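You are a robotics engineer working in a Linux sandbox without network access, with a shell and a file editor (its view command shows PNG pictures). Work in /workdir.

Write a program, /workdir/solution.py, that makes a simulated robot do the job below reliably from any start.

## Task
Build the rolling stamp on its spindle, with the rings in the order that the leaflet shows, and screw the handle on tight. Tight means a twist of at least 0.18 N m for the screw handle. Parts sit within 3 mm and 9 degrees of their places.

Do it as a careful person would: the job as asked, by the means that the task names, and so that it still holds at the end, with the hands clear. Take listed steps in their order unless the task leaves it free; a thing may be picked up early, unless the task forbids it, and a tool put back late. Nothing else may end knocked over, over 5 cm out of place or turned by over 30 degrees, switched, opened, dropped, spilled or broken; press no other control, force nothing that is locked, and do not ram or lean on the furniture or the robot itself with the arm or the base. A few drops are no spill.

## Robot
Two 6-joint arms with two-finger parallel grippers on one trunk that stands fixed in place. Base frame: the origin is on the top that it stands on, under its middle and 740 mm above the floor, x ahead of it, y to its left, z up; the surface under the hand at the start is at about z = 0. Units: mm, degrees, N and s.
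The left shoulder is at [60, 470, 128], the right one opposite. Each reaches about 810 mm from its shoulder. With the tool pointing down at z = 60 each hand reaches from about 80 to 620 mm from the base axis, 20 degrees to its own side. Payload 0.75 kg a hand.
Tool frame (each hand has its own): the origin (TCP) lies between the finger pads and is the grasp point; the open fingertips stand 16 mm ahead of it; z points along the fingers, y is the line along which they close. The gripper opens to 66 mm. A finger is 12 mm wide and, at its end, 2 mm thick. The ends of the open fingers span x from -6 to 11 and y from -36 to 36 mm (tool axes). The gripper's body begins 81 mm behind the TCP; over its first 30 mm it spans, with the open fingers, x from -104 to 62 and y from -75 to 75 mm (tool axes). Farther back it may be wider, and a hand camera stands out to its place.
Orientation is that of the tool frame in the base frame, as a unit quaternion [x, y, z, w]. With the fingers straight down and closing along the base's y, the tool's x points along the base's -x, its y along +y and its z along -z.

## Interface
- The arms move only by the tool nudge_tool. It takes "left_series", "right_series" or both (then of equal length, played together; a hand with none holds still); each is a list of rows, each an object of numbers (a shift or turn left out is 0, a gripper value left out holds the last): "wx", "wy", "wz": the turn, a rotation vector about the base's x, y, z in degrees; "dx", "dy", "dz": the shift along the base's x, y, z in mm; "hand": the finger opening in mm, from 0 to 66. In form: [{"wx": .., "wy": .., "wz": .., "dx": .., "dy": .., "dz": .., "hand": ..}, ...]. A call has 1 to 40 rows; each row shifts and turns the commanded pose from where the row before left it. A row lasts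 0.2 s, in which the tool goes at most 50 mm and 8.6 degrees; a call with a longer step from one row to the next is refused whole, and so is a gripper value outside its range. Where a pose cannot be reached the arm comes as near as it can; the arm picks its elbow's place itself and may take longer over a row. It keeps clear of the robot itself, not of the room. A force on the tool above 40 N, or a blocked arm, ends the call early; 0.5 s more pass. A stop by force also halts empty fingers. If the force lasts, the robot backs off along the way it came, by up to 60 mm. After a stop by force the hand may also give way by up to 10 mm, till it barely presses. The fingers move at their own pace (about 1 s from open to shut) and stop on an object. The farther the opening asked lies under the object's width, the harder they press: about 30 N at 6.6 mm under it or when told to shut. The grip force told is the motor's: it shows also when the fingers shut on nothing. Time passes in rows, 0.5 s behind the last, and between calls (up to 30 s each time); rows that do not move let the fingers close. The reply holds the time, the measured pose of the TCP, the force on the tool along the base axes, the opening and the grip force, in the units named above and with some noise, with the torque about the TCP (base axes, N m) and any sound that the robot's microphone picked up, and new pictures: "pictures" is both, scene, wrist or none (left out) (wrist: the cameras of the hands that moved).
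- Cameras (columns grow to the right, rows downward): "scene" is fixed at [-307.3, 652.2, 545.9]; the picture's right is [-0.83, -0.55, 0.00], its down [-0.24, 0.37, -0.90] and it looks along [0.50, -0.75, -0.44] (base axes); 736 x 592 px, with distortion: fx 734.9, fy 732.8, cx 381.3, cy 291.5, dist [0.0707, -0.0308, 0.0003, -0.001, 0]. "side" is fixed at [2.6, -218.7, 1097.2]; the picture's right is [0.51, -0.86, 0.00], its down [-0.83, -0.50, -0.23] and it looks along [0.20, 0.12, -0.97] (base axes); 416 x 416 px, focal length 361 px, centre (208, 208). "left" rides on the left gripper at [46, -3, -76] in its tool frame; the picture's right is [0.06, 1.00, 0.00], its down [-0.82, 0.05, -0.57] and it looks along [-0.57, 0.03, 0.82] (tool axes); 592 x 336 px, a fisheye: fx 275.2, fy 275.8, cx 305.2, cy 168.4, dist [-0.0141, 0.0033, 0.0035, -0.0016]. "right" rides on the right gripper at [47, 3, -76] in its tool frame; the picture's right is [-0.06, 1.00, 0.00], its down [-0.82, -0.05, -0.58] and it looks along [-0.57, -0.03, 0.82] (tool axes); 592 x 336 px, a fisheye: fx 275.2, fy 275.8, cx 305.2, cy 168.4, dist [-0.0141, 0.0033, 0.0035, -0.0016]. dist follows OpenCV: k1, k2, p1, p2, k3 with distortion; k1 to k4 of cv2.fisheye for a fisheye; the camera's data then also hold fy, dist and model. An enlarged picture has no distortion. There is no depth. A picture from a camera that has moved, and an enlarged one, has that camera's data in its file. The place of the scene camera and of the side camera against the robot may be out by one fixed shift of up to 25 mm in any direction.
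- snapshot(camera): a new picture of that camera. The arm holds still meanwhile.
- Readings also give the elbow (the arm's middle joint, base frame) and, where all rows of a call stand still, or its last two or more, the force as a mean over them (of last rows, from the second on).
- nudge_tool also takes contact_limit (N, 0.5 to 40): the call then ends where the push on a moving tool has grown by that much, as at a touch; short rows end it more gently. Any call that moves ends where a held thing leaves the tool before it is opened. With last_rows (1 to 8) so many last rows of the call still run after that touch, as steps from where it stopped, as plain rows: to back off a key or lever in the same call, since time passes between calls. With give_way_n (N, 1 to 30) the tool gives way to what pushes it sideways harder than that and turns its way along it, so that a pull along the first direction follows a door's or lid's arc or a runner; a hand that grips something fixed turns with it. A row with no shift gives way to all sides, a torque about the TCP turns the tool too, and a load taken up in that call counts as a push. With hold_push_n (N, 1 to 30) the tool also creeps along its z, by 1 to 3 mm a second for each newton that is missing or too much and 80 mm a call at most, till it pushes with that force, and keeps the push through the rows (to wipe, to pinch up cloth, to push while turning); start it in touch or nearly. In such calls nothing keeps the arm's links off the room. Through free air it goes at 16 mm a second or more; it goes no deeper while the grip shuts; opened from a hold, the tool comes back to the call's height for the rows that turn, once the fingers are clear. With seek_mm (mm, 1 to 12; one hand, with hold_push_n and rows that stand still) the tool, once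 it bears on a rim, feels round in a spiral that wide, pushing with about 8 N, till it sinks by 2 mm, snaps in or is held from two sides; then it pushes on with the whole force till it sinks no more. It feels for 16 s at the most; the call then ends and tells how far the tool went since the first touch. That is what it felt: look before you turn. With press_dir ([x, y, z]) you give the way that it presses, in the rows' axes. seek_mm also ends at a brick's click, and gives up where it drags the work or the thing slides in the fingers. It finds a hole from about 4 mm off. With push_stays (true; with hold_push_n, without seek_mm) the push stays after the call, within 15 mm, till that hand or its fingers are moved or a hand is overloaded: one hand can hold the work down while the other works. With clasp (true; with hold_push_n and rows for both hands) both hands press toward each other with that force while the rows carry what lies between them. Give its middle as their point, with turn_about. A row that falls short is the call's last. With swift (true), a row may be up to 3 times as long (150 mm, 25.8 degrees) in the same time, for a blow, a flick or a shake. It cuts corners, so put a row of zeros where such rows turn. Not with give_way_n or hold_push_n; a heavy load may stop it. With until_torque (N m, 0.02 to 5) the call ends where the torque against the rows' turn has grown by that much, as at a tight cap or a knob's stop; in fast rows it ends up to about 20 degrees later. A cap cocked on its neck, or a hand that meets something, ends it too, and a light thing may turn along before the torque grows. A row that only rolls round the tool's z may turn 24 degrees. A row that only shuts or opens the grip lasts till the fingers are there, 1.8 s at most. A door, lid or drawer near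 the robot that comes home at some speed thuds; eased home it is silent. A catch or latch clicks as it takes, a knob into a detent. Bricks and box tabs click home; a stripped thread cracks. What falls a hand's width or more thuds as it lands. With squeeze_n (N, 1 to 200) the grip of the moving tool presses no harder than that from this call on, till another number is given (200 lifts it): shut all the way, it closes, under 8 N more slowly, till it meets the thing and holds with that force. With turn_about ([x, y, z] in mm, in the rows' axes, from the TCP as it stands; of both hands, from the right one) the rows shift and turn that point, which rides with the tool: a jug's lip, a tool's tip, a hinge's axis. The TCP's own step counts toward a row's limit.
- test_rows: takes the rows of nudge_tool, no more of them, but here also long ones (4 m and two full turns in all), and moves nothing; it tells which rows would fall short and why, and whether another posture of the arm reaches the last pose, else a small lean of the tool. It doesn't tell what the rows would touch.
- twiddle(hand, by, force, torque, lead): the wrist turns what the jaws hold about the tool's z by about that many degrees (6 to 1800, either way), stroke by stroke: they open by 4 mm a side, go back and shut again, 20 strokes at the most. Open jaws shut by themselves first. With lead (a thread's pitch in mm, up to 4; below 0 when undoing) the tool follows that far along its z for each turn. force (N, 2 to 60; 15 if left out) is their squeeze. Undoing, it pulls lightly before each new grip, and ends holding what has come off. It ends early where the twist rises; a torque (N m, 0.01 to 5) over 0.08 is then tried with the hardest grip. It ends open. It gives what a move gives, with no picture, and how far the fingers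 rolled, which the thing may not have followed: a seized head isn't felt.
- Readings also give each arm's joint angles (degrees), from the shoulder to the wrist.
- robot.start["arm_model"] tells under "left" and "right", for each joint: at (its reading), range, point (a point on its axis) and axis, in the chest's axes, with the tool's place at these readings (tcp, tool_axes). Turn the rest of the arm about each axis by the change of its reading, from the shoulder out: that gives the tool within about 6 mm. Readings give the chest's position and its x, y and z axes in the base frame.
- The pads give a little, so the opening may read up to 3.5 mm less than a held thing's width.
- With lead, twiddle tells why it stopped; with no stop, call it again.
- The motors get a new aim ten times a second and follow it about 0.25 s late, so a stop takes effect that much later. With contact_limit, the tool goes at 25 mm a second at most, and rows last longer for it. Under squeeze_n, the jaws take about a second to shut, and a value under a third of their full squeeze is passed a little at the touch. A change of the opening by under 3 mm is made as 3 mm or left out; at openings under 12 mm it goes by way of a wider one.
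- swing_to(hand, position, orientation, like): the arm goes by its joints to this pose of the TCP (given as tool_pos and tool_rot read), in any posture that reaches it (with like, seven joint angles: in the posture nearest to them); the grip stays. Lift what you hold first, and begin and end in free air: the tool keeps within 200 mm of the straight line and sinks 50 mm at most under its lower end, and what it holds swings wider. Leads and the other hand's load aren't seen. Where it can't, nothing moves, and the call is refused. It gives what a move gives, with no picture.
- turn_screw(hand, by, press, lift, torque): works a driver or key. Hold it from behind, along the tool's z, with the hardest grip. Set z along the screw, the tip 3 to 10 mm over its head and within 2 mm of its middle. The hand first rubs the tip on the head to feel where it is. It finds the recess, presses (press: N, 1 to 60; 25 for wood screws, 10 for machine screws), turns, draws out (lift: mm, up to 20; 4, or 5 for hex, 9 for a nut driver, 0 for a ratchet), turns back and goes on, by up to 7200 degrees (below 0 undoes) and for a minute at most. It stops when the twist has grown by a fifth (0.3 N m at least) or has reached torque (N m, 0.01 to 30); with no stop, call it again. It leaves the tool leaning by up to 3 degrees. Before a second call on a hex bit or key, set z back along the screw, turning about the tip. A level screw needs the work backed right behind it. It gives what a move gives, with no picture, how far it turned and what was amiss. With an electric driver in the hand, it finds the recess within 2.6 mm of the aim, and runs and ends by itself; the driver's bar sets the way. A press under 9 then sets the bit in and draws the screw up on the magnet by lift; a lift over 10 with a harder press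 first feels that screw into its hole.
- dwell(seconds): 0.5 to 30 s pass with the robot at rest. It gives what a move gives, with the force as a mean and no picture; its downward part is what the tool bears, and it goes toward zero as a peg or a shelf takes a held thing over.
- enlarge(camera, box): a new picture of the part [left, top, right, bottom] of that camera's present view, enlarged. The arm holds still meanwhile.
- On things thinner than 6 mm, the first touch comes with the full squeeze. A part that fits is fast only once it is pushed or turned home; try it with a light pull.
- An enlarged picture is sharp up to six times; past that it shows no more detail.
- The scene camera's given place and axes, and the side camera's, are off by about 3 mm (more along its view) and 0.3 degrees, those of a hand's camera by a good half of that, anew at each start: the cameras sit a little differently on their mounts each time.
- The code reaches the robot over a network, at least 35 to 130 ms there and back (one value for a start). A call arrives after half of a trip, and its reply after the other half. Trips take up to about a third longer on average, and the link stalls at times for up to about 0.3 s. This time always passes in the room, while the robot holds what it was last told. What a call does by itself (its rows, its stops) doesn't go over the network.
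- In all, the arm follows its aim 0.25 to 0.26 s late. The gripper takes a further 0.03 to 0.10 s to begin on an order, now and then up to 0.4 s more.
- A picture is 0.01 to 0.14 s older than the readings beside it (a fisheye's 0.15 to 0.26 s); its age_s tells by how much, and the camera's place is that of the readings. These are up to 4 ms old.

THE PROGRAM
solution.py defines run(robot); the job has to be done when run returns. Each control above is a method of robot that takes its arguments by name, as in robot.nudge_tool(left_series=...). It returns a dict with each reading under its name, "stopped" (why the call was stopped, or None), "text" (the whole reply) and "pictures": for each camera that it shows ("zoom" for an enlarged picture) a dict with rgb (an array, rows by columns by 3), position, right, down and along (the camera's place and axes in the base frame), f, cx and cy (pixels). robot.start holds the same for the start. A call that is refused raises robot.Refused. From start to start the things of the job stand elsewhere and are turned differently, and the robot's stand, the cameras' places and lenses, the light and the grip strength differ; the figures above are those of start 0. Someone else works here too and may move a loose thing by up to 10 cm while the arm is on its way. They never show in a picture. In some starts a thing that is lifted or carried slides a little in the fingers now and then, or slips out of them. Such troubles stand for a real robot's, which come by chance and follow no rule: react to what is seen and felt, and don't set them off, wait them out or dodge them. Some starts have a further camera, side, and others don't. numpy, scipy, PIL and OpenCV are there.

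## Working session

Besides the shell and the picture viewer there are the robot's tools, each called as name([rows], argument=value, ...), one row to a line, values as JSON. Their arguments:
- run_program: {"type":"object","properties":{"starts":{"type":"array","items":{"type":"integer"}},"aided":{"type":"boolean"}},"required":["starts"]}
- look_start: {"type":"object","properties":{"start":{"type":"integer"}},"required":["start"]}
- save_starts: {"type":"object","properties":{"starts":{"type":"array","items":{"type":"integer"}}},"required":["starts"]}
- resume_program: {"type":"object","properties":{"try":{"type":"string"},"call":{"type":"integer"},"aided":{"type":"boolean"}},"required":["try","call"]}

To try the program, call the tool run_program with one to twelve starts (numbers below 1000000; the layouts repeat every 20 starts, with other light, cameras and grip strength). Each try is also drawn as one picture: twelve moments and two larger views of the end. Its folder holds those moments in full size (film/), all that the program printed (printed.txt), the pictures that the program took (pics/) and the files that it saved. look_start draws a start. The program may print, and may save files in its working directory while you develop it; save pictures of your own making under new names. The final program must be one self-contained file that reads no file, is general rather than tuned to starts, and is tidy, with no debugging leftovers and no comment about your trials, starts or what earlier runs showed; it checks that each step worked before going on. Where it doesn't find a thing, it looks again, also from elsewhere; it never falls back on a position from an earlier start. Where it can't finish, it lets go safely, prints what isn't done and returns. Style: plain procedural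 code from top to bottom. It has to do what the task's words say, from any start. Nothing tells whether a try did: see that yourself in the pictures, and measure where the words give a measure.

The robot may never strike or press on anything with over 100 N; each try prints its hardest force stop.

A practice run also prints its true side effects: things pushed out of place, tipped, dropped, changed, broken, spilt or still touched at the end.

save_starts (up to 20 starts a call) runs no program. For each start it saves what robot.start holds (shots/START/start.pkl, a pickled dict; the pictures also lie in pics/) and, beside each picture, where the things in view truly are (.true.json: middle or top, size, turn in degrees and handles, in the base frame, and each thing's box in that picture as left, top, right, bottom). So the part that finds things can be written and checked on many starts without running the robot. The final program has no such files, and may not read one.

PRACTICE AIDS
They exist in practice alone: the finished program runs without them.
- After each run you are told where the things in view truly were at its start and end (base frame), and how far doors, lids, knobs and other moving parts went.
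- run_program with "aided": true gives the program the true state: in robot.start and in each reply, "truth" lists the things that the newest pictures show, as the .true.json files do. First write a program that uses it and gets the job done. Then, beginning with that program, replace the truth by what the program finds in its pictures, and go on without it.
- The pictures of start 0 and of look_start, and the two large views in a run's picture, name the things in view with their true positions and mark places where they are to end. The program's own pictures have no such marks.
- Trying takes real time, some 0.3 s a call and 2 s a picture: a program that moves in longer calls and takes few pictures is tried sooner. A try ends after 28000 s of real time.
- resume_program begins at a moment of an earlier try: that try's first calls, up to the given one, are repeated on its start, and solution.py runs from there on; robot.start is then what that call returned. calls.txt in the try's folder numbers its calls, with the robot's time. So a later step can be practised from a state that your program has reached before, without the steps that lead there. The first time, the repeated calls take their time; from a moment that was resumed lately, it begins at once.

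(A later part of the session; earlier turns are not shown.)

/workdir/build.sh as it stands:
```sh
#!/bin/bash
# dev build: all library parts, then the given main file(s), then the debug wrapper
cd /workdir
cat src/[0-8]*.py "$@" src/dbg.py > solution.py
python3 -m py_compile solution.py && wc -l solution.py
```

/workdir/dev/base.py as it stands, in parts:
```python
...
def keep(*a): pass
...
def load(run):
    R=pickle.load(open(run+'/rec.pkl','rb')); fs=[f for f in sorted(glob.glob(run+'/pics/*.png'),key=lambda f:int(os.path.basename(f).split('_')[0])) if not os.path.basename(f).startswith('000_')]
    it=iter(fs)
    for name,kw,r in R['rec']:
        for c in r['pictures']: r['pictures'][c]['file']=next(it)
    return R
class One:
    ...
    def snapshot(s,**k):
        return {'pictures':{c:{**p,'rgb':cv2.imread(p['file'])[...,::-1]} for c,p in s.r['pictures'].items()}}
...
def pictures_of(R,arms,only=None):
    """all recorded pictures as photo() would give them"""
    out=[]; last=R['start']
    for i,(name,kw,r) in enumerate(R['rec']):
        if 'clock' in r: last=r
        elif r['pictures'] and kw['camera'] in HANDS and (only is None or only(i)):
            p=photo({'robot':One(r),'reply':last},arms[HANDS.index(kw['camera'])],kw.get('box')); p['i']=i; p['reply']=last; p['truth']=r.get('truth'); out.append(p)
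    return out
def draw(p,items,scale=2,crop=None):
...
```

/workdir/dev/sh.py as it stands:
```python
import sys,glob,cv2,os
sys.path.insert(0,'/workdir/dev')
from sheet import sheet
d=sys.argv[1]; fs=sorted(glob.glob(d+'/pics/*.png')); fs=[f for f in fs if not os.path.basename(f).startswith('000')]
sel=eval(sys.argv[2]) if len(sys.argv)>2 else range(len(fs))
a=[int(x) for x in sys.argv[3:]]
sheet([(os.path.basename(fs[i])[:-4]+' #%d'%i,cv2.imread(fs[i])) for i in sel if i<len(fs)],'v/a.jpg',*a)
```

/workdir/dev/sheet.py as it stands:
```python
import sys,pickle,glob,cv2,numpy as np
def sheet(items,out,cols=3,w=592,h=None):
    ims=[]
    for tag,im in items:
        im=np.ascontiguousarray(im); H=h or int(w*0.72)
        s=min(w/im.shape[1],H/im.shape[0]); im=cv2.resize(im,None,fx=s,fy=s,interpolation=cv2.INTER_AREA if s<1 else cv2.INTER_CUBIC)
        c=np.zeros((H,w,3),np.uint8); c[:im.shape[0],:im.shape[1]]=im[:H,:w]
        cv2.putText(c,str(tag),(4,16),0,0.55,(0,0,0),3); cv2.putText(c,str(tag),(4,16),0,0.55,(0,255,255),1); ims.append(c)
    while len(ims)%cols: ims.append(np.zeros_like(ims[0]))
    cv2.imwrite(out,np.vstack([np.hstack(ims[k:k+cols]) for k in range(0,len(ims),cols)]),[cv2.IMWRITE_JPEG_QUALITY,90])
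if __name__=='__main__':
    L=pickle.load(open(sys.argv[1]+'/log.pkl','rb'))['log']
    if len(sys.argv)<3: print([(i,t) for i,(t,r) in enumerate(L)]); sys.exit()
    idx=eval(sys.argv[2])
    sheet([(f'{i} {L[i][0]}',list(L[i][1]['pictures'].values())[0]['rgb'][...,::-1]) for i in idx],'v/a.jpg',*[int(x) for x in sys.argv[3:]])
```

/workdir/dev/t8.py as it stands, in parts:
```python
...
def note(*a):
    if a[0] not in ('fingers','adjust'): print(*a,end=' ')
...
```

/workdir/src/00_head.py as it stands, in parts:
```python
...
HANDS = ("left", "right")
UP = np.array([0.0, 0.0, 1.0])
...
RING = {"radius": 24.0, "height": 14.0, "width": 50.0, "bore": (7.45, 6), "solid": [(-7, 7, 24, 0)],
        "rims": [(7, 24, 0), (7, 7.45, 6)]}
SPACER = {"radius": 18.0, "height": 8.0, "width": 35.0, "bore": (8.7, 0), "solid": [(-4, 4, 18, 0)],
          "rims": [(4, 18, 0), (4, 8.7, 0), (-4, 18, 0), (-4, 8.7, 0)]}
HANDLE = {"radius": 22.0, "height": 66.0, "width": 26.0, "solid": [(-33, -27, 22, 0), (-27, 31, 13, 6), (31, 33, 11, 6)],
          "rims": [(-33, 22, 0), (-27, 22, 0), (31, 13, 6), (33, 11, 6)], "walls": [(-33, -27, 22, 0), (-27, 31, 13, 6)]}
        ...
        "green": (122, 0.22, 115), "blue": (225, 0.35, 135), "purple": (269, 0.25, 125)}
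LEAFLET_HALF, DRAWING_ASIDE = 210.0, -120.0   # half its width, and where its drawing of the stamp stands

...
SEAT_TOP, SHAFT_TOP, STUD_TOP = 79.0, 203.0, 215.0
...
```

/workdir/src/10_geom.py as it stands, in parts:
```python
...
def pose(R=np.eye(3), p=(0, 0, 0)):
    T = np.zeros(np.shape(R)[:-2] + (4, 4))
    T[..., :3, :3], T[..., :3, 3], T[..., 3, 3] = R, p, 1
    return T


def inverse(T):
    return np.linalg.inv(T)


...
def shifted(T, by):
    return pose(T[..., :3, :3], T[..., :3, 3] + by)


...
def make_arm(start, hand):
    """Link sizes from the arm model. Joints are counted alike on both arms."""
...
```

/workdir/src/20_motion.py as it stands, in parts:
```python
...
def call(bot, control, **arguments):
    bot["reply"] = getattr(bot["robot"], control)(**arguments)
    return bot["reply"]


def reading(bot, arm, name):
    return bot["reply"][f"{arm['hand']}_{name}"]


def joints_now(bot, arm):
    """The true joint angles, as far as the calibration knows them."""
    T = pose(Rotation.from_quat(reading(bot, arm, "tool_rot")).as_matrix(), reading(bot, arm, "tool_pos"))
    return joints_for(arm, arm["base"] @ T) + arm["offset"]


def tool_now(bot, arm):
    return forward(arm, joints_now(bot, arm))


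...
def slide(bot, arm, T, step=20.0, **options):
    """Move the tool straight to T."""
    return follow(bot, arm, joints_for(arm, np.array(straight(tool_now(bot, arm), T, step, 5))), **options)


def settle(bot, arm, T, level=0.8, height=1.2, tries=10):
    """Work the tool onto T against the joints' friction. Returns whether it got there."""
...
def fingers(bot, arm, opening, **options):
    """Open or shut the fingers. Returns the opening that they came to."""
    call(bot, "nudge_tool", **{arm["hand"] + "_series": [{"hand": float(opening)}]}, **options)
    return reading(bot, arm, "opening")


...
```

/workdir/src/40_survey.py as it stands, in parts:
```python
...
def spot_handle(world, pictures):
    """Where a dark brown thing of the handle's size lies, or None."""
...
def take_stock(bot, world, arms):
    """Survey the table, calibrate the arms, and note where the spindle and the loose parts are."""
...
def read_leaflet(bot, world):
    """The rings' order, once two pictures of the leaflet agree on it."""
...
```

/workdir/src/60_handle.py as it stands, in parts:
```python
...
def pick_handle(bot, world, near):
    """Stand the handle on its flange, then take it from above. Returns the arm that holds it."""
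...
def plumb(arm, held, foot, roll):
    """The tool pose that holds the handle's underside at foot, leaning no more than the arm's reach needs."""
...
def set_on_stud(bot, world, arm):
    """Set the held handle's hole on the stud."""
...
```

```bash
cd /workdir && sed -i 's/210.0, -120.0 /210.0, -81.0 /' src/00_head.py && cat > dev/s4.py <<'E'
def state(tag, bot, world):
    keep(tag, pickle.dumps((bot['arms'], world)))
def run(robot):
    arms=[make_arm(robot.start,h) for h in HANDS]
    bot={"robot":robot,"reply":robot.start,"arms":arms}
    world={"loose":[],"top":SEAT_TOP}
    try: note(open('/workdir/layouts.txt').read()[:20])
    except Exception as e: note(e)
    P=take_stock(bot,world,arms); h=spot_handle(world,P)
    world['loose'].append({'name':'handle','shape':HANDLE,'pose':pose(p=h+UP*10)})
    order=read_leaflet(bot,world); note(order)
    arm=pick_handle(bot,world,h)
    top=set_on_stud(bot,world,arm)
    state('state',bot,world)
    def show(tag):
        now=tool_now(bot,arm); note(tag,now[:3,3]-top[:3,3],reading(bot,arm,'wrist_force'),reading(bot,arm,'wrist_torque'),reading(bot,arm,'opening'),joints_now(bot,arm),bot['reply']['stopped'])
    def truth():
        r=robot.snapshot(camera='scene'); note([ (t['centre'],t['yaw'],t['tilt']) for t in r.get('truth',[]) if 'handle' in t['name']])
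    show('above'); truth()
    for d in (4,6,8,10,12):
        s=slide(bot,arm,shifted(top,-UP*d),step=2,contact_limit=12); show('down %d'%d)
        if s: break
    truth()
    for k in range(4):
        r=call(bot,'twiddle',hand=arm['hand'],by=720,force=15,torque=0.3,lead=1.0); note(r['text'][:400]); show('tw'); truth()
E
./build.sh dev/s4.py
```

```text
1551 solution.py
```

run_program(starts=[42], aided=true)

```text
start 42: the program ran to its end; ended at 335 s after 111 calls; force stops 0; side effects: none; picture: runs/014_start42/film.png
truly, at the start (base frame, mm): red stamp ring middle [235.0, 255.0, 16.0], turned -90.0 degrees; white spacer middle [155.0, -120.0, 13.0], turned 90.0 degrees; blue stamp ring middle [155.0, 160.0, 16.0], turned -73.0 degrees; white spacer middle [257.0, -246.0, 13.0], turned -93.0 degrees; yellow stamp ring middle [356.0, 296.0, 16.0], turned 140.0 degrees; white spacer middle [235.0, -120.0, 13.0], turned 90.0 degrees; green stamp ring middle [235.0, 160.0, 16.0], turned -39.0 degrees; white spacer middle [-44.0, -166.0, 4.0], turned -103.0 degrees; orange stamp ring middle [155.0, 255.0, 16.0], turned -22.0 degrees; white spacer middle [391.0, -19.0, 13.0], turned 168.0 degrees; purple stamp ring middle [358.0, 149.0, 16.0], turned -125.0 degrees; screw handle middle [377.0, -257.0, 27.0], turned 35.0 degrees; stamp spindle middle [225.0, 20.0, 114.0], turned -90.0 degrees; rolling stamp work board middle [265.0, 20.0, 25.0], turned -90.0 degrees; rolling stamp leaflet middle [540.0, 20.0, 133.0], turned -90.0 degrees
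truly, at the end (base frame, mm): red stamp ring middle [235.0, 255.0, 16.0], turned -90.0 degrees; white spacer middle [155.0, -120.0, 13.0], turned 90.0 degrees; blue stamp ring middle [155.0, 160.0, 16.0], turned -73.0 degrees; white spacer middle [257.0, -246.0, 13.0], turned -93.0 degrees; yellow stamp ring middle [356.0, 296.0, 16.0], turned 140.0 degrees; white spacer middle [235.0, -120.0, 13.0], turned 90.0 degrees; green stamp ring middle [235.0, 160.0, 16.0], turned -39.0 degrees; white spacer middle [-44.0, -166.0, 4.0], turned -103.0 degrees; orange stamp ring middle [155.0, 255.0, 16.0], turned -22.0 degrees; white spacer middle [391.0, -19.0, 13.0], turned 168.0 degrees; purple stamp ring middle [358.0, 149.0, 16.0], turned -125.0 degrees; screw handle middle [225.0, 20.0, 242.0], turned -11.0 degrees; stamp spindle middle [225.0, 20.0, 114.0], turned -90.0 degrees; rolling stamp work board middle [265.0, 20.0, 25.0], turned -90.0 degrees; rolling stamp leaflet middle [540.0, 20.0, 133.0], turned -90.0 degrees
```

```bash
cd /workdir && cut -c1-330 runs/014_start42/log.txt
```

```text
   0    0.0 --- 0 ['scene', 'rig
  23   42.5 fingers 1.0 [ 1.91 -0.44 -0.93]
  44   79.7 fingers 1.0 [-2.01 -2.07  1.22]
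  44   79.7 adjust 11 108 median 0.24 out 0 [ 0.01  0.17  0.3   1.77  0.64 -1.3   0.26  0.42 -0.36 -0.1  -0.03 -0.01 -0.12 -1.25  0.36  0.1  -0.31  0.  ] [-0.13 -0.25 -0.5   1.64 -0.37  1.12  0.2   0.16 -0.01 -0.01 -0.    0.01  0.12  1.25 -1.14  0.15  0.42 -0.  ]
  44   79.7 stand [225.6   22.43   0.13] 0.7687439143135346
  44   79.7 handle spot [ 378. -253.   24.] 1.0
  46   97.8 leaflet 254.66667 [ 9.6 10.2  9.6  9.6  9. ] [-0.2 -0.2  0.4 -0.2  0.4 -0.2]
  46   97.8 leaflet aside (np.float64(-2.200000000000017), 218.0)
  49  104.6 leaflet 255.06667 [10.2  9.6 10.2  9.6  9. ] [ 0.2  0.2  0.2 -0.4  0.2 -0.4]
  49  104.6 leaflet aside (np.float64(3.9999999999999716), 218.0)
  49  104.6 ['red', 'blue', 'yellow', 'green', 'orange', 'purple']
  52  108.6 handle 0.66 2.77 [ 378.65 -252.36   26.72] -55.0 95.9
  52  108.6 handle plan 18.84063514414148 right [   9.33   32.95  101.56   50.1    83.28 -139.9 ] [335.6   52.43  42.  ] [0. 0. 1.] [ 53.6   35.54  79.22  38.84  43.41 111.  ]
  55  114.5 handle close 0.73 [ 0.47 -0.56  0.3 ] [-0.98  0.35  0.14]
  58  117.7    settled 2 [0.32 0.7  0.03]
  60  120.0    settled 1 [-0.32  0.51  0.73]
  61  121.4 shut handle 24.7 [-0.47 -0.01 -1.43]
  64  131.3 held handle ['0.39', '0.70', '0.19', '0.30', '0.70', '0.20', '0.15', '0.65', '0.20', '0.80', '0.26', '0.53'] [-2.54  1.45 -1.33] [ 0.    0.36 -0.43] [-7.15  1.45  7.29] [ 0.6  -0.01 -0.8 ]
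  67  136.3    settled 0 [ 0.61 -0.77  0.56]
  73  148.3 handle 0.44 1.91 [334.34  49.85  41.82] -114.0 1.2
  77  155.1 handle 0.81 2.87 [336.2   50.43  41.68] 136.0 0.1
  80  160.1 handle close 0.81 [-0.81  1.    0.5 ] [ 0.15  0.35 -0.21]
  81  161.7    settled 0 [-0.04  1.39 -1.1 ]
  84  164.7    settled 2 [ 0.15 -0.16 -0.36]
  85  166.1 shut handle 25.2 [ 1.38 -1.71  1.06]
  88  171.7 held handle ['0.39', '0.27', '0.35', '0.58', '0.30', '0.43', '0.50', '0.26', '0.54', '0.33', '0.28', '0.32'] [1.64 0.34 6.64] [-0.01  0.81 -0.74] [ 1.84  0.34 -0.73] [-0.01  0.   -1.  ]
  89  171.7 tip 0.89 [ 1.74 -2.02  0.03] [ 0.3   0.06 -0.17]
 100  182.5    settled 10 [0.02 0.17 1.2 ]
 100  182.5 above [0.02 0.17 1.2 ] [-4.4, 8.8, -9.3] [-0.31, -0.07, -0.02] 24.7 [-69.33  27.99  45.39  -0.35 106.64   0.12] None
 101  182.5 [([227.0, 18.0, 253.0], 140.0, 1)]
 102  183.7 STOP stopped in row 2 (left hand): the force on the tool changed by as much as was asked; the commanded pose now lies on the row's line, as far along as the tool got
 102  183.7 down 4 [ 0.45 -0.28 -3.7 ] [5.1, -13.4, 7.7] [0.31, 0.21, -0.03] 24.7 [-69.29  28.    46.34  -0.38 105.93   0.18] stopped in row 2 (left hand): the force on the tool changed by as much as was asked; the commanded pose now lies on the row's line, as far along as the tool got
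 103  183.7 [([227.0, 18.0, 248.0], 140.0, 2)]
 104  232.6 clock: 232.6
left_tool_pos: [224.7, 18.9, 274.7]
left_tool_rot: [0.844, -0.537, 0.002, 0.02]
left_wrist_force: [-4.1, 10.0, -9.0]
left_wrist_torque: [-0.34, -0.07, -0.05]
left_opening: 66.0
left_grip_force: 0.1
left_joint angles: [69.2, 28.8, 0.0, 39.4, 1.8, 110.3, -175.1]
left_elbow: [129.9, 286.0, 361.9]
right_tool_pos: [350.2, -415.1, 300.3]
right_tool_rot: [-0.11, 0.994, -0.016, 0.004]
right_w
 104  232.6 tw [ 0.62  3.42 21.87] [-4.1, 10.0, -9.0] [-0.34, -0.07, -0.05] 66.0 [-69.23  28.89  39.69  -0.04 110.96 173.75] the force on the tool changed by as much as was asked; the commanded pose is now the measured one
 105  232.6 [([225.0, 20.0, 242.0], -10.0, 0)]
 106  262.3 clock: 262.3
left_tool_pos: [223.2, 17.6, 273.3]
left_tool_rot: [0.842, -0.539, 0.003, 0.02]
left_wrist_force: [4.8, -10.2, 7.8]
left_wrist_torque: [0.34, 0.12, -0.07]
left_opening: 28.3
left_grip_force: 12.9
left_joint angles: [69.5, 28.6, 0.0, 39.9, 1.7, 109.8, -175.2]
left_elbow: [128.9, 285.8, 363.0]
right_tool_pos: [350.1, -415.1, 300.4]
right_tool_rot: [-0.11, 0.994, -0.016, 0.004]
right_wri
 106  262.3 tw [-0.84  2.12 20.45] [4.8, -10.2, 7.8] [0.34, 0.12, -0.07] 28.3 [-69.48  28.82  40.09   0.03 110.53 173.85] the arm has no room for the strokes
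 107  262.3 [([225.0, 20.0, 242.0], -12.0, 0)]
 108  288.7 clock: 288.7
left_tool_pos: [219.7, 16.2, 270.5]
left_tool_rot: [0.84, -0.542, 0.002, 0.019]
left_wrist_force: [-0.2, 4.6, 0.2]
left_wrist_torque: [-0.03, 0.11, 0.0]
left_opening: 28.3
left_grip_force: 12.7
left_joint angles: [69.9, 28.5, 0.0, 40.6, 1.7, 109.3, -175.1]
left_elbow: [127.1, 285.9, 362.9]
right_tool_pos: [350.0, -415.2, 300.5]
right_tool_rot: [-0.11, 0.994, -0.015, 0.004]
right_wrist
 108  288.7 tw [-4.28  0.72 17.64] [-0.2, 4.6, 0.2] [-0.03, 0.11, 0.0] 28.3 [-69.94  28.68  40.91   0.07 110.02 173.84] the arm has no room for the strokes
 109  288.7 [([222.0, 19.0, 242.0], -12.0, 1)]
 110  335.2 clock: 335.2
left_tool_pos: [220.6, 17.5, 303.0]
left_tool_rot: [0.98, 0.199, -0.014, 0.016]
left_wrist_force: [-5.1, 12.7, -7.6]
left_wrist_torque: [-0.26, -0.11, -0.02]
left_opening: 65.5
left_grip_force: 0.0
left_joint angles: [69.7, 36.8, 0.0, 18.8, 2.2, 122.8, -86.1]
left_elbow: [139.1, 257.1, 332.9]
right_tool_pos: [350.0, -415.2, 300.6]
right_tool_rot: [-0.11, 0.994, -0.015, 0.004]
right_wr
 110  335.2 tw [-4.02  1.33 50.29] [-5.1, 12.7, -7.6] [-0.26, -0.11, -0.02] 65.5 [-69.68  37.07  18.78  -0.46 123.67  84.83] the force on the tool changed by as much as was asked; the commanded pose is now the measured one
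 111  335.2 [([225.0, 20.0, 242.0], -11.0, 0)]
```

```bash
cd /workdir && python3 - <<'E'
import pickle
R=pickle.load(open('runs/014_start42/rec.pkl','rb'))
for i,(n,kw,r) in enumerate(R['rec']):
    if n=='twiddle':
        print(i,kw,[l for l in r['text'].split('\n') if not l.startswith(('left_','right_','chest','clock'))],{k:v for k,v in r.items() if not k.startswith(('left_','right_','chest','clock','text','truth'))})
print(R['start']['arm_model']['left']['range'])
print([t for t in R['rec'][-1][2]['truth'] if 'handle' in t['name']])
E
python3 dev/sh.py runs/014_start42 "range(22,38)" 4 400 330; ls runs/014_start42/pics | grep png | tail -20
```

```text
103 {'hand': 'left', 'by': 720, 'force': 15, 'torque': 0.3, 'lead': 1.0} ['stopped: the force on the tool changed by as much as was asked; the commanded pose is now the measured one', 'fingers rolled: 151.0', 'strokes: 3'] {'stopped': 'the force on the tool changed by as much as was asked; the commanded pose is now the measured one', 'fingers rolled': 151.0, 'strokes': 3, 'pictures': {}}
105 {'hand': 'left', 'by': 720, 'force': 15, 'torque': 0.3, 'lead': 1.0} ['fingers rolled: 3.0', 'strokes: 3', 'stopped: the arm has no room for the strokes'] {'stopped': 'the arm has no room for the strokes', 'fingers rolled': 3.0, 'strokes': 3, 'pictures': {}}
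107 {'hand': 'left', 'by': 720, 'force': 15, 'torque': 0.3, 'lead': 1.0} ['fingers rolled: 3.0', 'strokes: 3', 'stopped: the arm has no room for the strokes'] {'stopped': 'the arm has no room for the strokes', 'fingers rolled': 3.0, 'strokes': 3, 'pictures': {}}
109 {'hand': 'left', 'by': 720, 'force': 15, 'torque': 0.3, 'lead': 1.0} ['stopped: the force on the tool changed by as much as was asked; the commanded pose is now the measured one', 'fingers rolled: 2.0', 'strokes: 2'] {'stopped': 'the force on the tool changed by as much as was asked; the commanded pose is now the measured one', 'fingers rolled': 2.0, 'strokes': 2, 'pictures': {}}
[[-175.0, 175.0], [-104.0, 70.0], [0.0, 0.0], [2.0, 178.0], [-175.0, 175.0], [-105.0, 126.0], [-175.0, 175.0]]
[{'name': 'screw handle', 'centre': [225.0, 20.0, 242.0], 'size': [44.0, 41.0, 66.0], 'yaw': -11.0, 'tilt': 0, 'foot_top_z': [209.0, 275.0]}]
054_right.png
059_zoom.png
063_zoom.png
065_right.png
066_zoom.png
070_zoom.png
081_right.png
091_left.png
092_zoom.png
095_left.png
096_zoom.png
100_zoom.png
109_left.png
110_zoom.png
123_scene.png
125_scene.png
128_scene.png
131_scene.png
134_scene.png
137_scene.png
```

View /workdir/runs/014_start42/film.png

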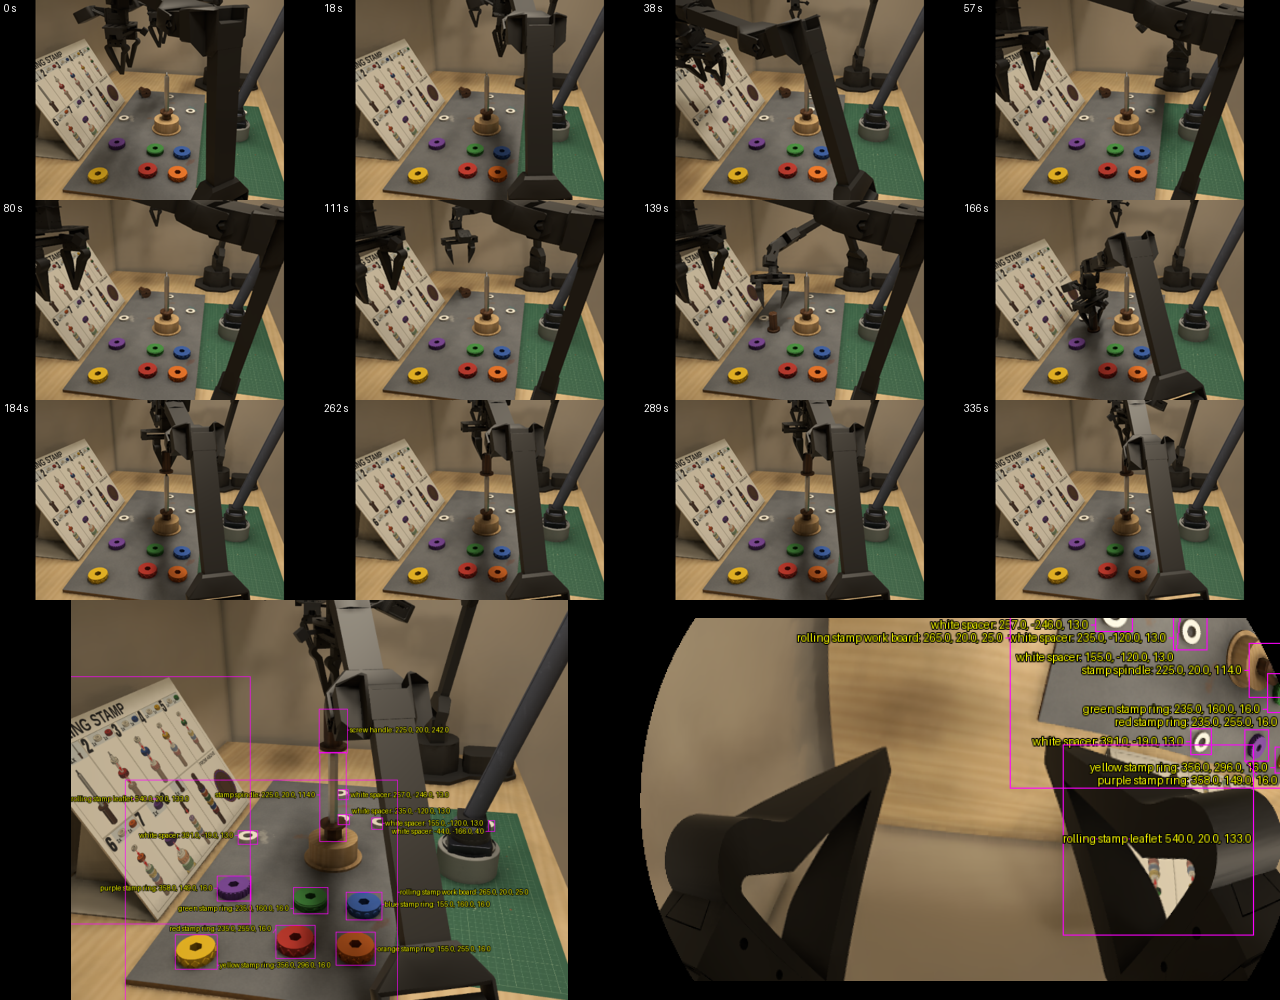

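```bash
cd /workdir && cat > dev/fits.py <<'E'
exec(open('/workdir/dev/base.py').read())
def fits_of(run):
    R=load(run); key='state' if 'state' in R['keep'] else 'arms'
    arms=R['keep'][key][0][1]
    if key=='state': arms=pickle.loads(arms)[0]
    for a in arms: a.setdefault('free',None)
    return R,arms
if __name__=='__main__':
    R,arms=fits_of(sys.argv[1]); sel=eval(sys.argv[2]); items=[]
    P=pictures_of(R,arms,lambda i:i+1 in sel)
    for p in P:
        F=[(s,T,'') for i,(s,T) in R['keep']['fit'] if i==p['i']+1]
        p['rgb']=255*(p['rgb']/255)**0.7
        items.append((str(p['i']+1),draw(p,F,1.3)))
    sheet(items,'v/a.jpg',*map(int,sys.argv[3:6]))
E
python3 dev/fits.py runs/014_start42 "[64,73,80,88,89]" 2 760 560
```

```text
(no output)
```

View /workdir/v/a.jpg

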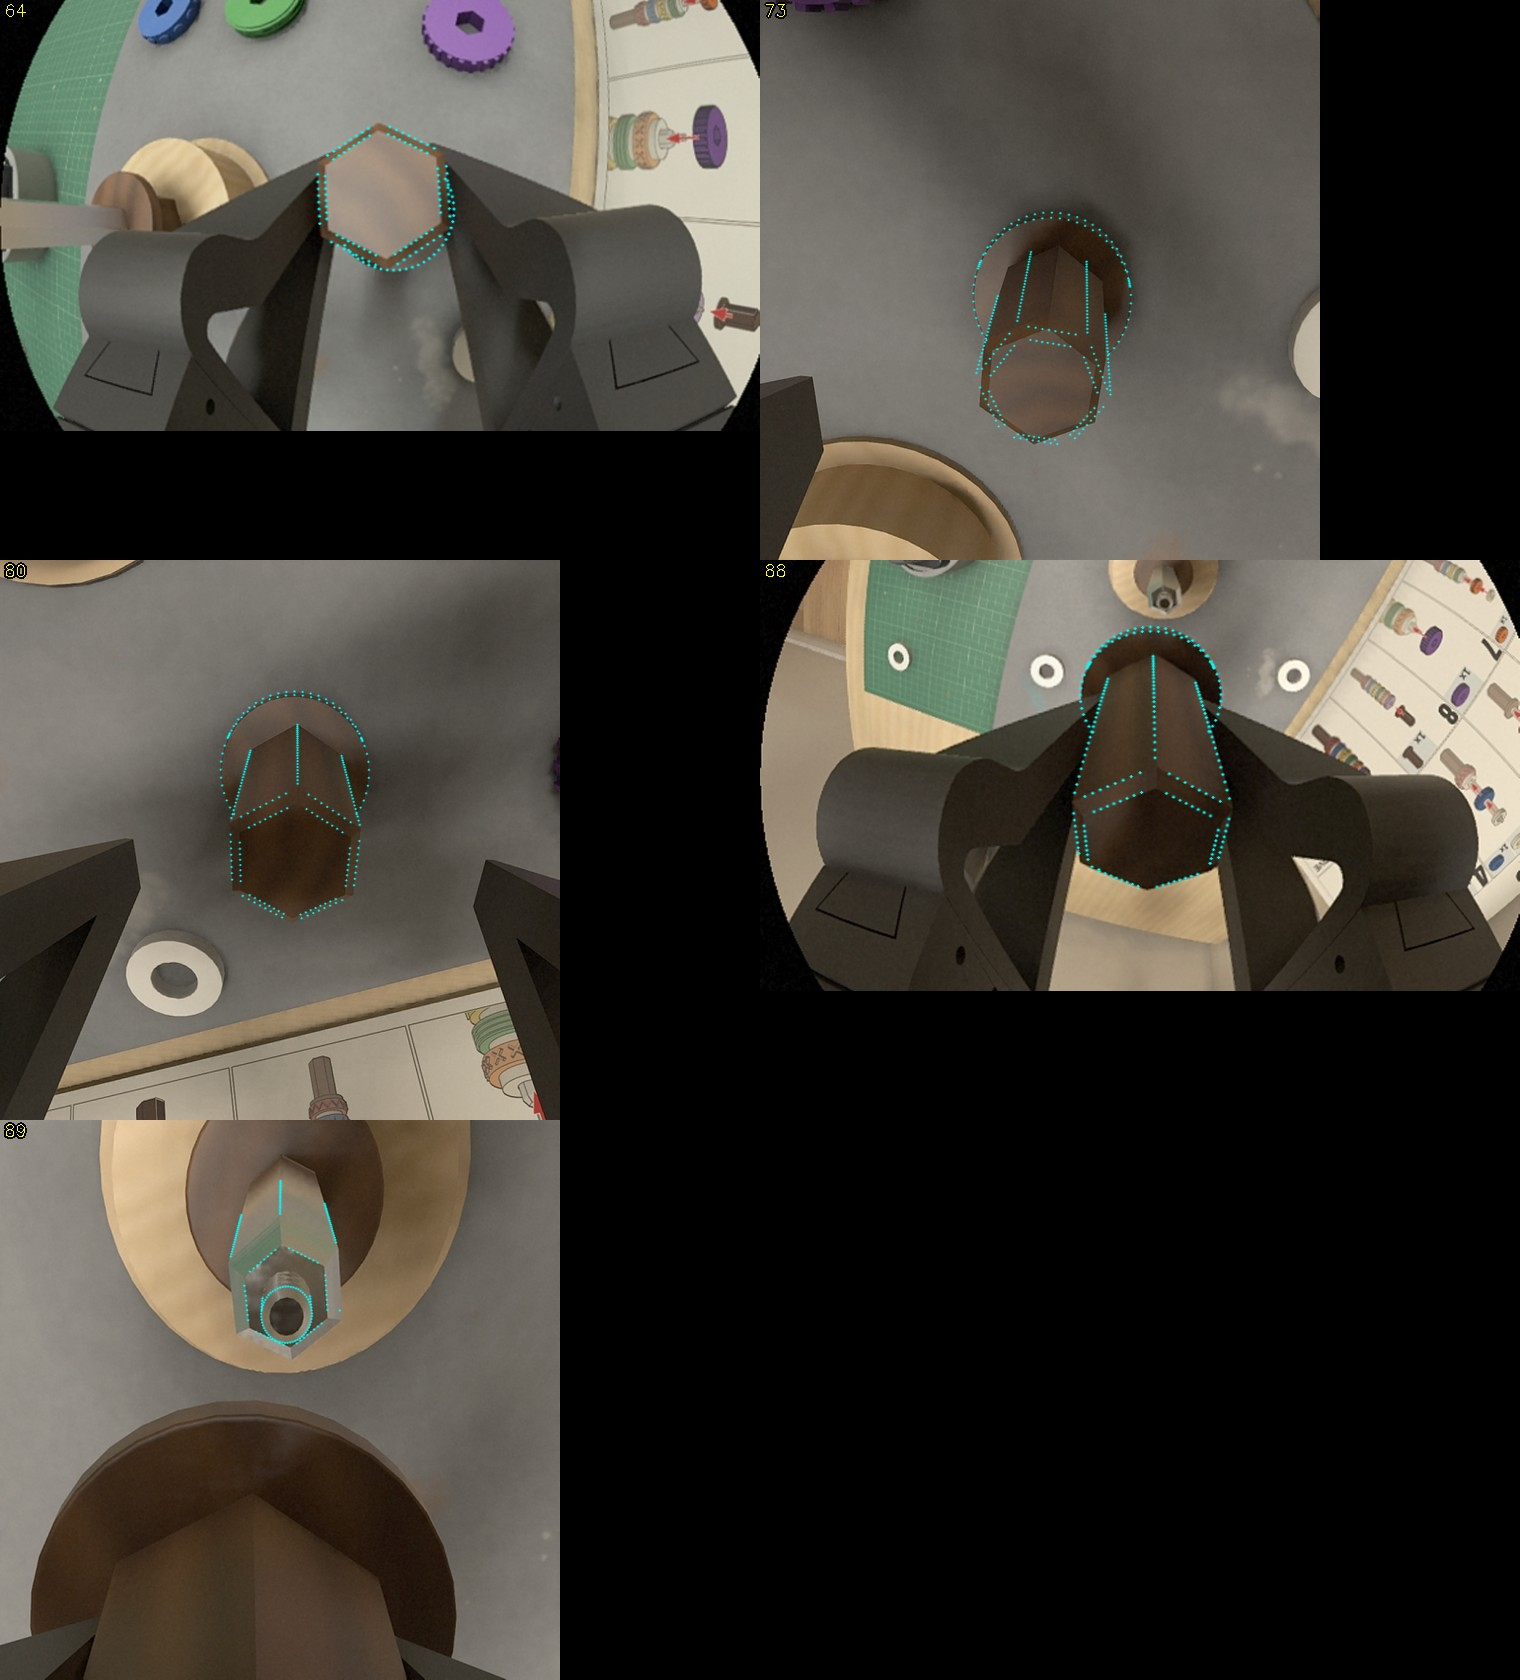

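```bash
cd /workdir && cat > dev/t15.py <<'E'
exec(open('/workdir/dev/fits.py').read().split("if __name__")[0])
R,arms=fits_of('runs/014_start42'); W=pickle.loads(R['keep']['state'][0][1])[1]
arm=arms[0]; held=arm['held']['pose']
last=None
for i,(n,kw,r) in enumerate(R['rec']):
    if 'clock' in r: last=r
    if 78<=i<=103:
        T=tool_now({'reply':last},arm); tr=[(t['centre'],t['tilt']) for t in r.get('truth') or [] if 'handle' in t['name']]
        print(i+1,n,(T@held)[:3,3],joints_now({'reply':last},arm),tr,[ (np.round(p['position'],1),p.get('age_s')) for p in r['pictures'].values()])
P=pictures_of(R,arms,lambda i:i>76 and i<90)
for p in P: print(p['i']+1,p['on_tool'][:3,3])
print(W['spindle'])
E
python3 dev/t15.py
```

```text
79 nudge_tool [335.24  54.04  98.91] [-56.85  30.85  70.33   1.3   78.78 -36.97] [([334.0, 48.0, 42.0], 0)] []
80 enlarge [335.24  54.04  98.91] [-56.85  30.85  70.33   1.3   78.78 -36.97] [([334.0, 48.0, 42.0], 0)] [(array([289.5,  63.6, 175.6]), 0.2)]
81 nudge_tool [333.74  53.76  50.82] [-56.3   33.58  75.12  -0.62  71.57 -36.22] [([334.0, 48.0, 42.0], 0)] []
82 nudge_tool [332.76  53.32  36.38] [-56.62  34.56  76.31  -0.13  69.4  -36.04] [([334.0, 48.0, 42.0], 0)] []
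83 nudge_tool [331.95  52.82  35.36] [-56.63  34.68  76.31  -0.39  69.36 -36.18] [([334.0, 48.0, 42.0], 0)] []
84 nudge_tool [333.93  52.21  35.55] [-56.51  34.81  76.04  -0.3   69.26 -36.32] [([334.0, 48.0, 42.0], 0)] []
85 nudge_tool [335.3   50.5   36.59] [-56.46  34.78  75.89  -0.38  68.87 -36.49] [([334.0, 47.0, 42.0], 0)] []
86 nudge_tool [334.29  55.26  69.28] [-56.34  33.41  71.76  -0.08  76.72 -36.1 ] [([333.0, 52.0, 75.0], 3)] []
87 nudge_tool [233.21  -2.1  278.87] [-68.95  41.51  15.35  -2.29 120.55  -0.15] [([231.0, -2.0, 278.0], 2)] []
88 snapshot [233.21  -2.1  278.87] [-68.95  41.51  15.35  -2.29 120.55  -0.15] [([231.0, -2.0, 278.0], 2)] [(array([215.6,  43.5, 353.5]), 0.209)]
89 enlarge [233.21  -2.1  278.87] [-68.95  41.51  15.35  -2.29 120.55  -0.15] [([231.0, -3.0, 278.0], 2)] [(array([215.6,  43.4, 353.5]), 0.221)]
90 nudge_tool [228.95  16.85 247.39] [-69.33  29.51  43.8   -0.29 107.45   0.28] [([228.0, 15.0, 248.0], 2)] []
91 nudge_tool [227.64  19.06 247.72] [-69.49  28.74  45.03  -0.02 107.    -0.27] [([227.0, 17.0, 248.0], 2)] []
92 nudge_tool [227.06  19.97 247.8 ] [-69.51  28.23  45.86  -0.05 106.52  -0.28] [([226.0, 18.0, 248.0], 2)] []
93 nudge_tool [227.37  20.19 247.84] [-69.28  28.04  46.17  -0.51 106.25   0.31] [([226.0, 18.0, 248.0], 2)] []
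94 nudge_tool [227.57  20.29 247.93] [-69.19  28.08  46.1   -0.68 106.32   0.28] [([227.0, 18.0, 248.0], 2)] []
95 nudge_tool [229.14  20.4  249.24] [-69.18  27.89  46.15  -0.25 106.05   0.  ] [([228.0, 18.0, 250.0], 2)] []
96 nudge_tool [228.13  20.25 252.73] [-69.28  27.96  45.32  -0.28 106.63   0.03] [([227.0, 18.0, 253.0], 1)] []
97 nudge_tool [227.54  20.23 253.82] [-69.37  27.9   45.2   -0.22 106.72   0.2 ] [([227.0, 18.0, 254.0], 1)] []
98 nudge_tool [226.88  19.37 250.4 ] [-69.4   27.91  45.88  -0.45 106.17   0.46] [([226.0, 17.0, 251.0], 1)] []
99 nudge_tool [226.66  19.75 250.73] [-69.46  28.04  45.59  -0.32 106.54   0.17] [([226.0, 18.0, 251.0], 2)] []
100 nudge_tool [227.54  20.15 252.22] [-69.33  27.99  45.39  -0.35 106.64   0.12] [([226.0, 18.0, 253.0], 1)] []
101 snapshot [227.54  20.15 252.22] [-69.33  27.99  45.39  -0.35 106.64   0.12] [([227.0, 18.0, 253.0], 1)] [(array([ 73.6, 817.8, 474.9]), 0.088)]
102 nudge_tool [227.97  19.7  247.34] [-69.29  28.    46.34  -0.38 105.93   0.18] [([227.0, 18.0, 248.0], 2)] []
103 snapshot [227.97  19.7  247.34] [-69.29  28.    46.34  -0.38 105.93   0.18] [([227.0, 18.0, 248.0], 2)] [(array([ 73.6, 817.8, 474.9]), 0.124)]
104 twiddle [229.    19.77 272.91] [-69.23  28.89  39.69  -0.04 110.96 173.75] [([225.0, 20.0, 242.0], 0)] []
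80 [ 46.02  -2.64 -76.  ]
88 [ 46.67  -2.87 -75.75]
89 [ 46.57  -2.9  -75.74]
[225.6   22.43]
```

```bash
cd /workdir && tail -28 runs/014_start42/calls.txt | cut -c1-200; python3 - <<'E'
import pickle
R=pickle.load(open('runs/014_start42/rec.pkl','rb'))
for i in range(84,90): print(i+1,R['rec'][i][0],len(R['rec'][i][1].get('left_series',[])),[l for l in R['rec'][i][2]['text'].split('\n') if not l.startswith(('left_','right_','chest','clock'))])
E
```

```text
84 164.7 s nudge_tool
85 166.1 s nudge_tool
86 167.7 s nudge_tool
87 171.7 s nudge_tool
88 171.7 s snapshot
89 172.5 s enlarge
90 174.5 s nudge_tool
91 175.3 s nudge_tool
92 176.1 s nudge_tool
93 176.9 s nudge_tool
94 177.7 s nudge_tool
95 178.6 s nudge_tool
96 179.4 s nudge_tool
97 180.1 s nudge_tool
98 180.9 s nudge_tool
99 181.7 s nudge_tool
100 182.5 s nudge_tool
101 182.6 s snapshot
102 183.7 s nudge_tool
103 183.8 s snapshot
104 232.6 s twiddle
105 232.7 s snapshot
106 262.3 s twiddle
107 262.4 s snapshot
108 288.7 s twiddle
109 288.8 s snapshot
110 335.2 s twiddle
111 335.3 s snapshot
85 nudge_tool 1 ["left joints allow a turn about the tool's z of: [210.0, -140.0]"]
86 nudge_tool 5 ["left joints allow a turn about the tool's z of: [210.0, -140.0]"]
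87 nudge_tool 17 ["left joints allow a turn about the tool's z of: [170.0, -170.0]"]
88 snapshot 0 ['taken']
89 enlarge 0 ['3.97 times; it has an f, cx and cy of its own']
90 nudge_tool 6 ["left joints allow a turn about the tool's z of: [170.0, -170.0]"]
```

```bash
cd /workdir && cat > dev/r1.py <<'E'
def restore(robot, run, k=0):
    arms,world=pickle.loads(pickle.load(open('/workdir/runs/'+run+'/rec.pkl','rb'))['keep']['state'][k][1])
    for part in world['loose']+[a['held'] for a in arms if a['held']]:
        part['shape']={14:RING,8:SPACER,66:HANDLE}[part['shape']['height']]
    return {"robot":robot,"reply":robot.start,"arms":arms},world
def run(robot):
    bot,world=restore(robot,'014_start42'); arm=bot['arms'][0]
    stud=np.r_[world['spindle'],STUD_TOP]; held=arm['held']['pose']
    def show(tag,pic=True):
        now=tool_now(bot,arm); tr=''
        if pic:
            r=robot.snapshot(camera='scene'); tr=[ (t['centre'],t['yaw'],t['tilt']) for t in r.get('truth',[]) if 'handle' in t['name']]
        note(tag,now[:3,3]-stud,np.array(reading(bot,arm,'wrist_force')),np.array(reading(bot,arm,'wrist_torque')),reading(bot,arm,'opening'),joints_now(bot,arm)[5].round(1),(bot['reply']['stopped'] or '')[:90],tr)
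    def roll(by,lead=0.0,**kw):
        n=int(np.ceil(abs(by)/20)); T=tool_now(bot,arm); z=inverse(arm['base'])[:3,:3]@T[:3,2]
        z=Rotation.from_quat(reading(bot,arm,'tool_rot')).as_matrix()[:,2]
        rows=[dict(zip(('wx','wy','wz','dx','dy','dz'),np.r_[z*by/n,z*lead*by/360/n].tolist()))]*n
        return call(bot,'nudge_tool',**{arm['hand']+'_series':rows},**kw)
    show('start')
    top=plumb(arm,held,stud+UP*3,0)
    slide(bot,arm,top); settle(bot,arm,top,level=0.5); show('above')
    for d in (6,10,14):
        s=slide(bot,arm,shifted(top,-UP*d),step=2); show('down %d'%d)
    roll(120); show('rolled')
    for k in range(14):
        fingers(bot,arm,46); show('open',False)
        roll(-240); show('back',False)
        fingers(bot,arm,0); show('shut',False)
        r=roll(240,1.0,until_torque=0.3); show('rolled')
        if r['stopped']: break
    fingers(bot,arm,46); show('open')
E
./build.sh dev/r1.py
```

```text
1557 solution.py
```

resume_program(try="014_start42", call=102, aided=true)

```text
start 42: the program ran to its end; ended at 306 s after 93 calls; force stops 0; side effects: none; picture: runs/015_start42/film.png
truly, at the start (base frame, mm): red stamp ring middle [235.0, 255.0, 16.0], turned -90.0 degrees; white spacer middle [155.0, -120.0, 13.0], turned 90.0 degrees; blue stamp ring middle [155.0, 160.0, 16.0], turned -73.0 degrees; white spacer middle [257.0, -246.0, 13.0], turned -93.0 degrees; yellow stamp ring middle [356.0, 296.0, 16.0], turned 140.0 degrees; white spacer middle [235.0, -120.0, 13.0], turned 90.0 degrees; green stamp ring middle [235.0, 160.0, 16.0], turned -39.0 degrees; white spacer middle [-44.0, -166.0, 4.0], turned -103.0 degrees; orange stamp ring middle [155.0, 255.0, 16.0], turned -22.0 degrees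; white spacer middle [391.0, -19.0, 13.0], turned 168.0 degrees; purple stamp ring middle [358.0, 149.0, 16.0], turned -125.0 degrees; screw handle middle [377.0, -257.0, 27.0], turned 35.0 degrees; stamp spindle middle [225.0, 20.0, 114.0], turned -90.0 degrees; rolling stamp work board middle [265.0, 20.0, 25.0], turned -90.0 degrees; rolling stamp leaflet middle [540.0, 20.0, 133.0], turned -90.0 degrees
truly, at the end (base frame, mm): red stamp ring middle [267.0, 242.0, 16.0], turned -91.0 degrees; white spacer middle [183.0, -132.0, 13.0], turned 89.0 degrees; blue stamp ring middle [186.0, 148.0, 16.0], turned -74.0 degrees; white spacer middle [283.0, -260.0, 13.0], turned -94.0 degrees; yellow stamp ring middle [388.0, 282.0, 16.0], turned 140.0 degrees; white spacer middle [263.0, -133.0, 13.0], turned 89.0 degrees; green stamp ring middle [266.0, 147.0, 16.0], turned -40.0 degrees; white spacer middle [-44.0, -166.0, 4.0], turned -103.0 degrees; orange stamp ring middle [187.0, 243.0, 16.0], turned -23.0 degrees; white spacer middle [420.0, -34.0, 13.0], turned 167.0 degrees; purple stamp ring middle [389.0, 134.0, 16.0], turned -126.0 degrees; screw handle middle [96.0, -28.0, 18.0], turned 101.0 degrees; stamp spindle middle [255.0, 6.0, 114.0], turned -91.0 degrees; rolling stamp work board middle [294.0, 6.0, 25.0], turned -91.0 degrees; rolling stamp leaflet middle [551.0, 23.0, 133.0], turned -91.0 degrees
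```

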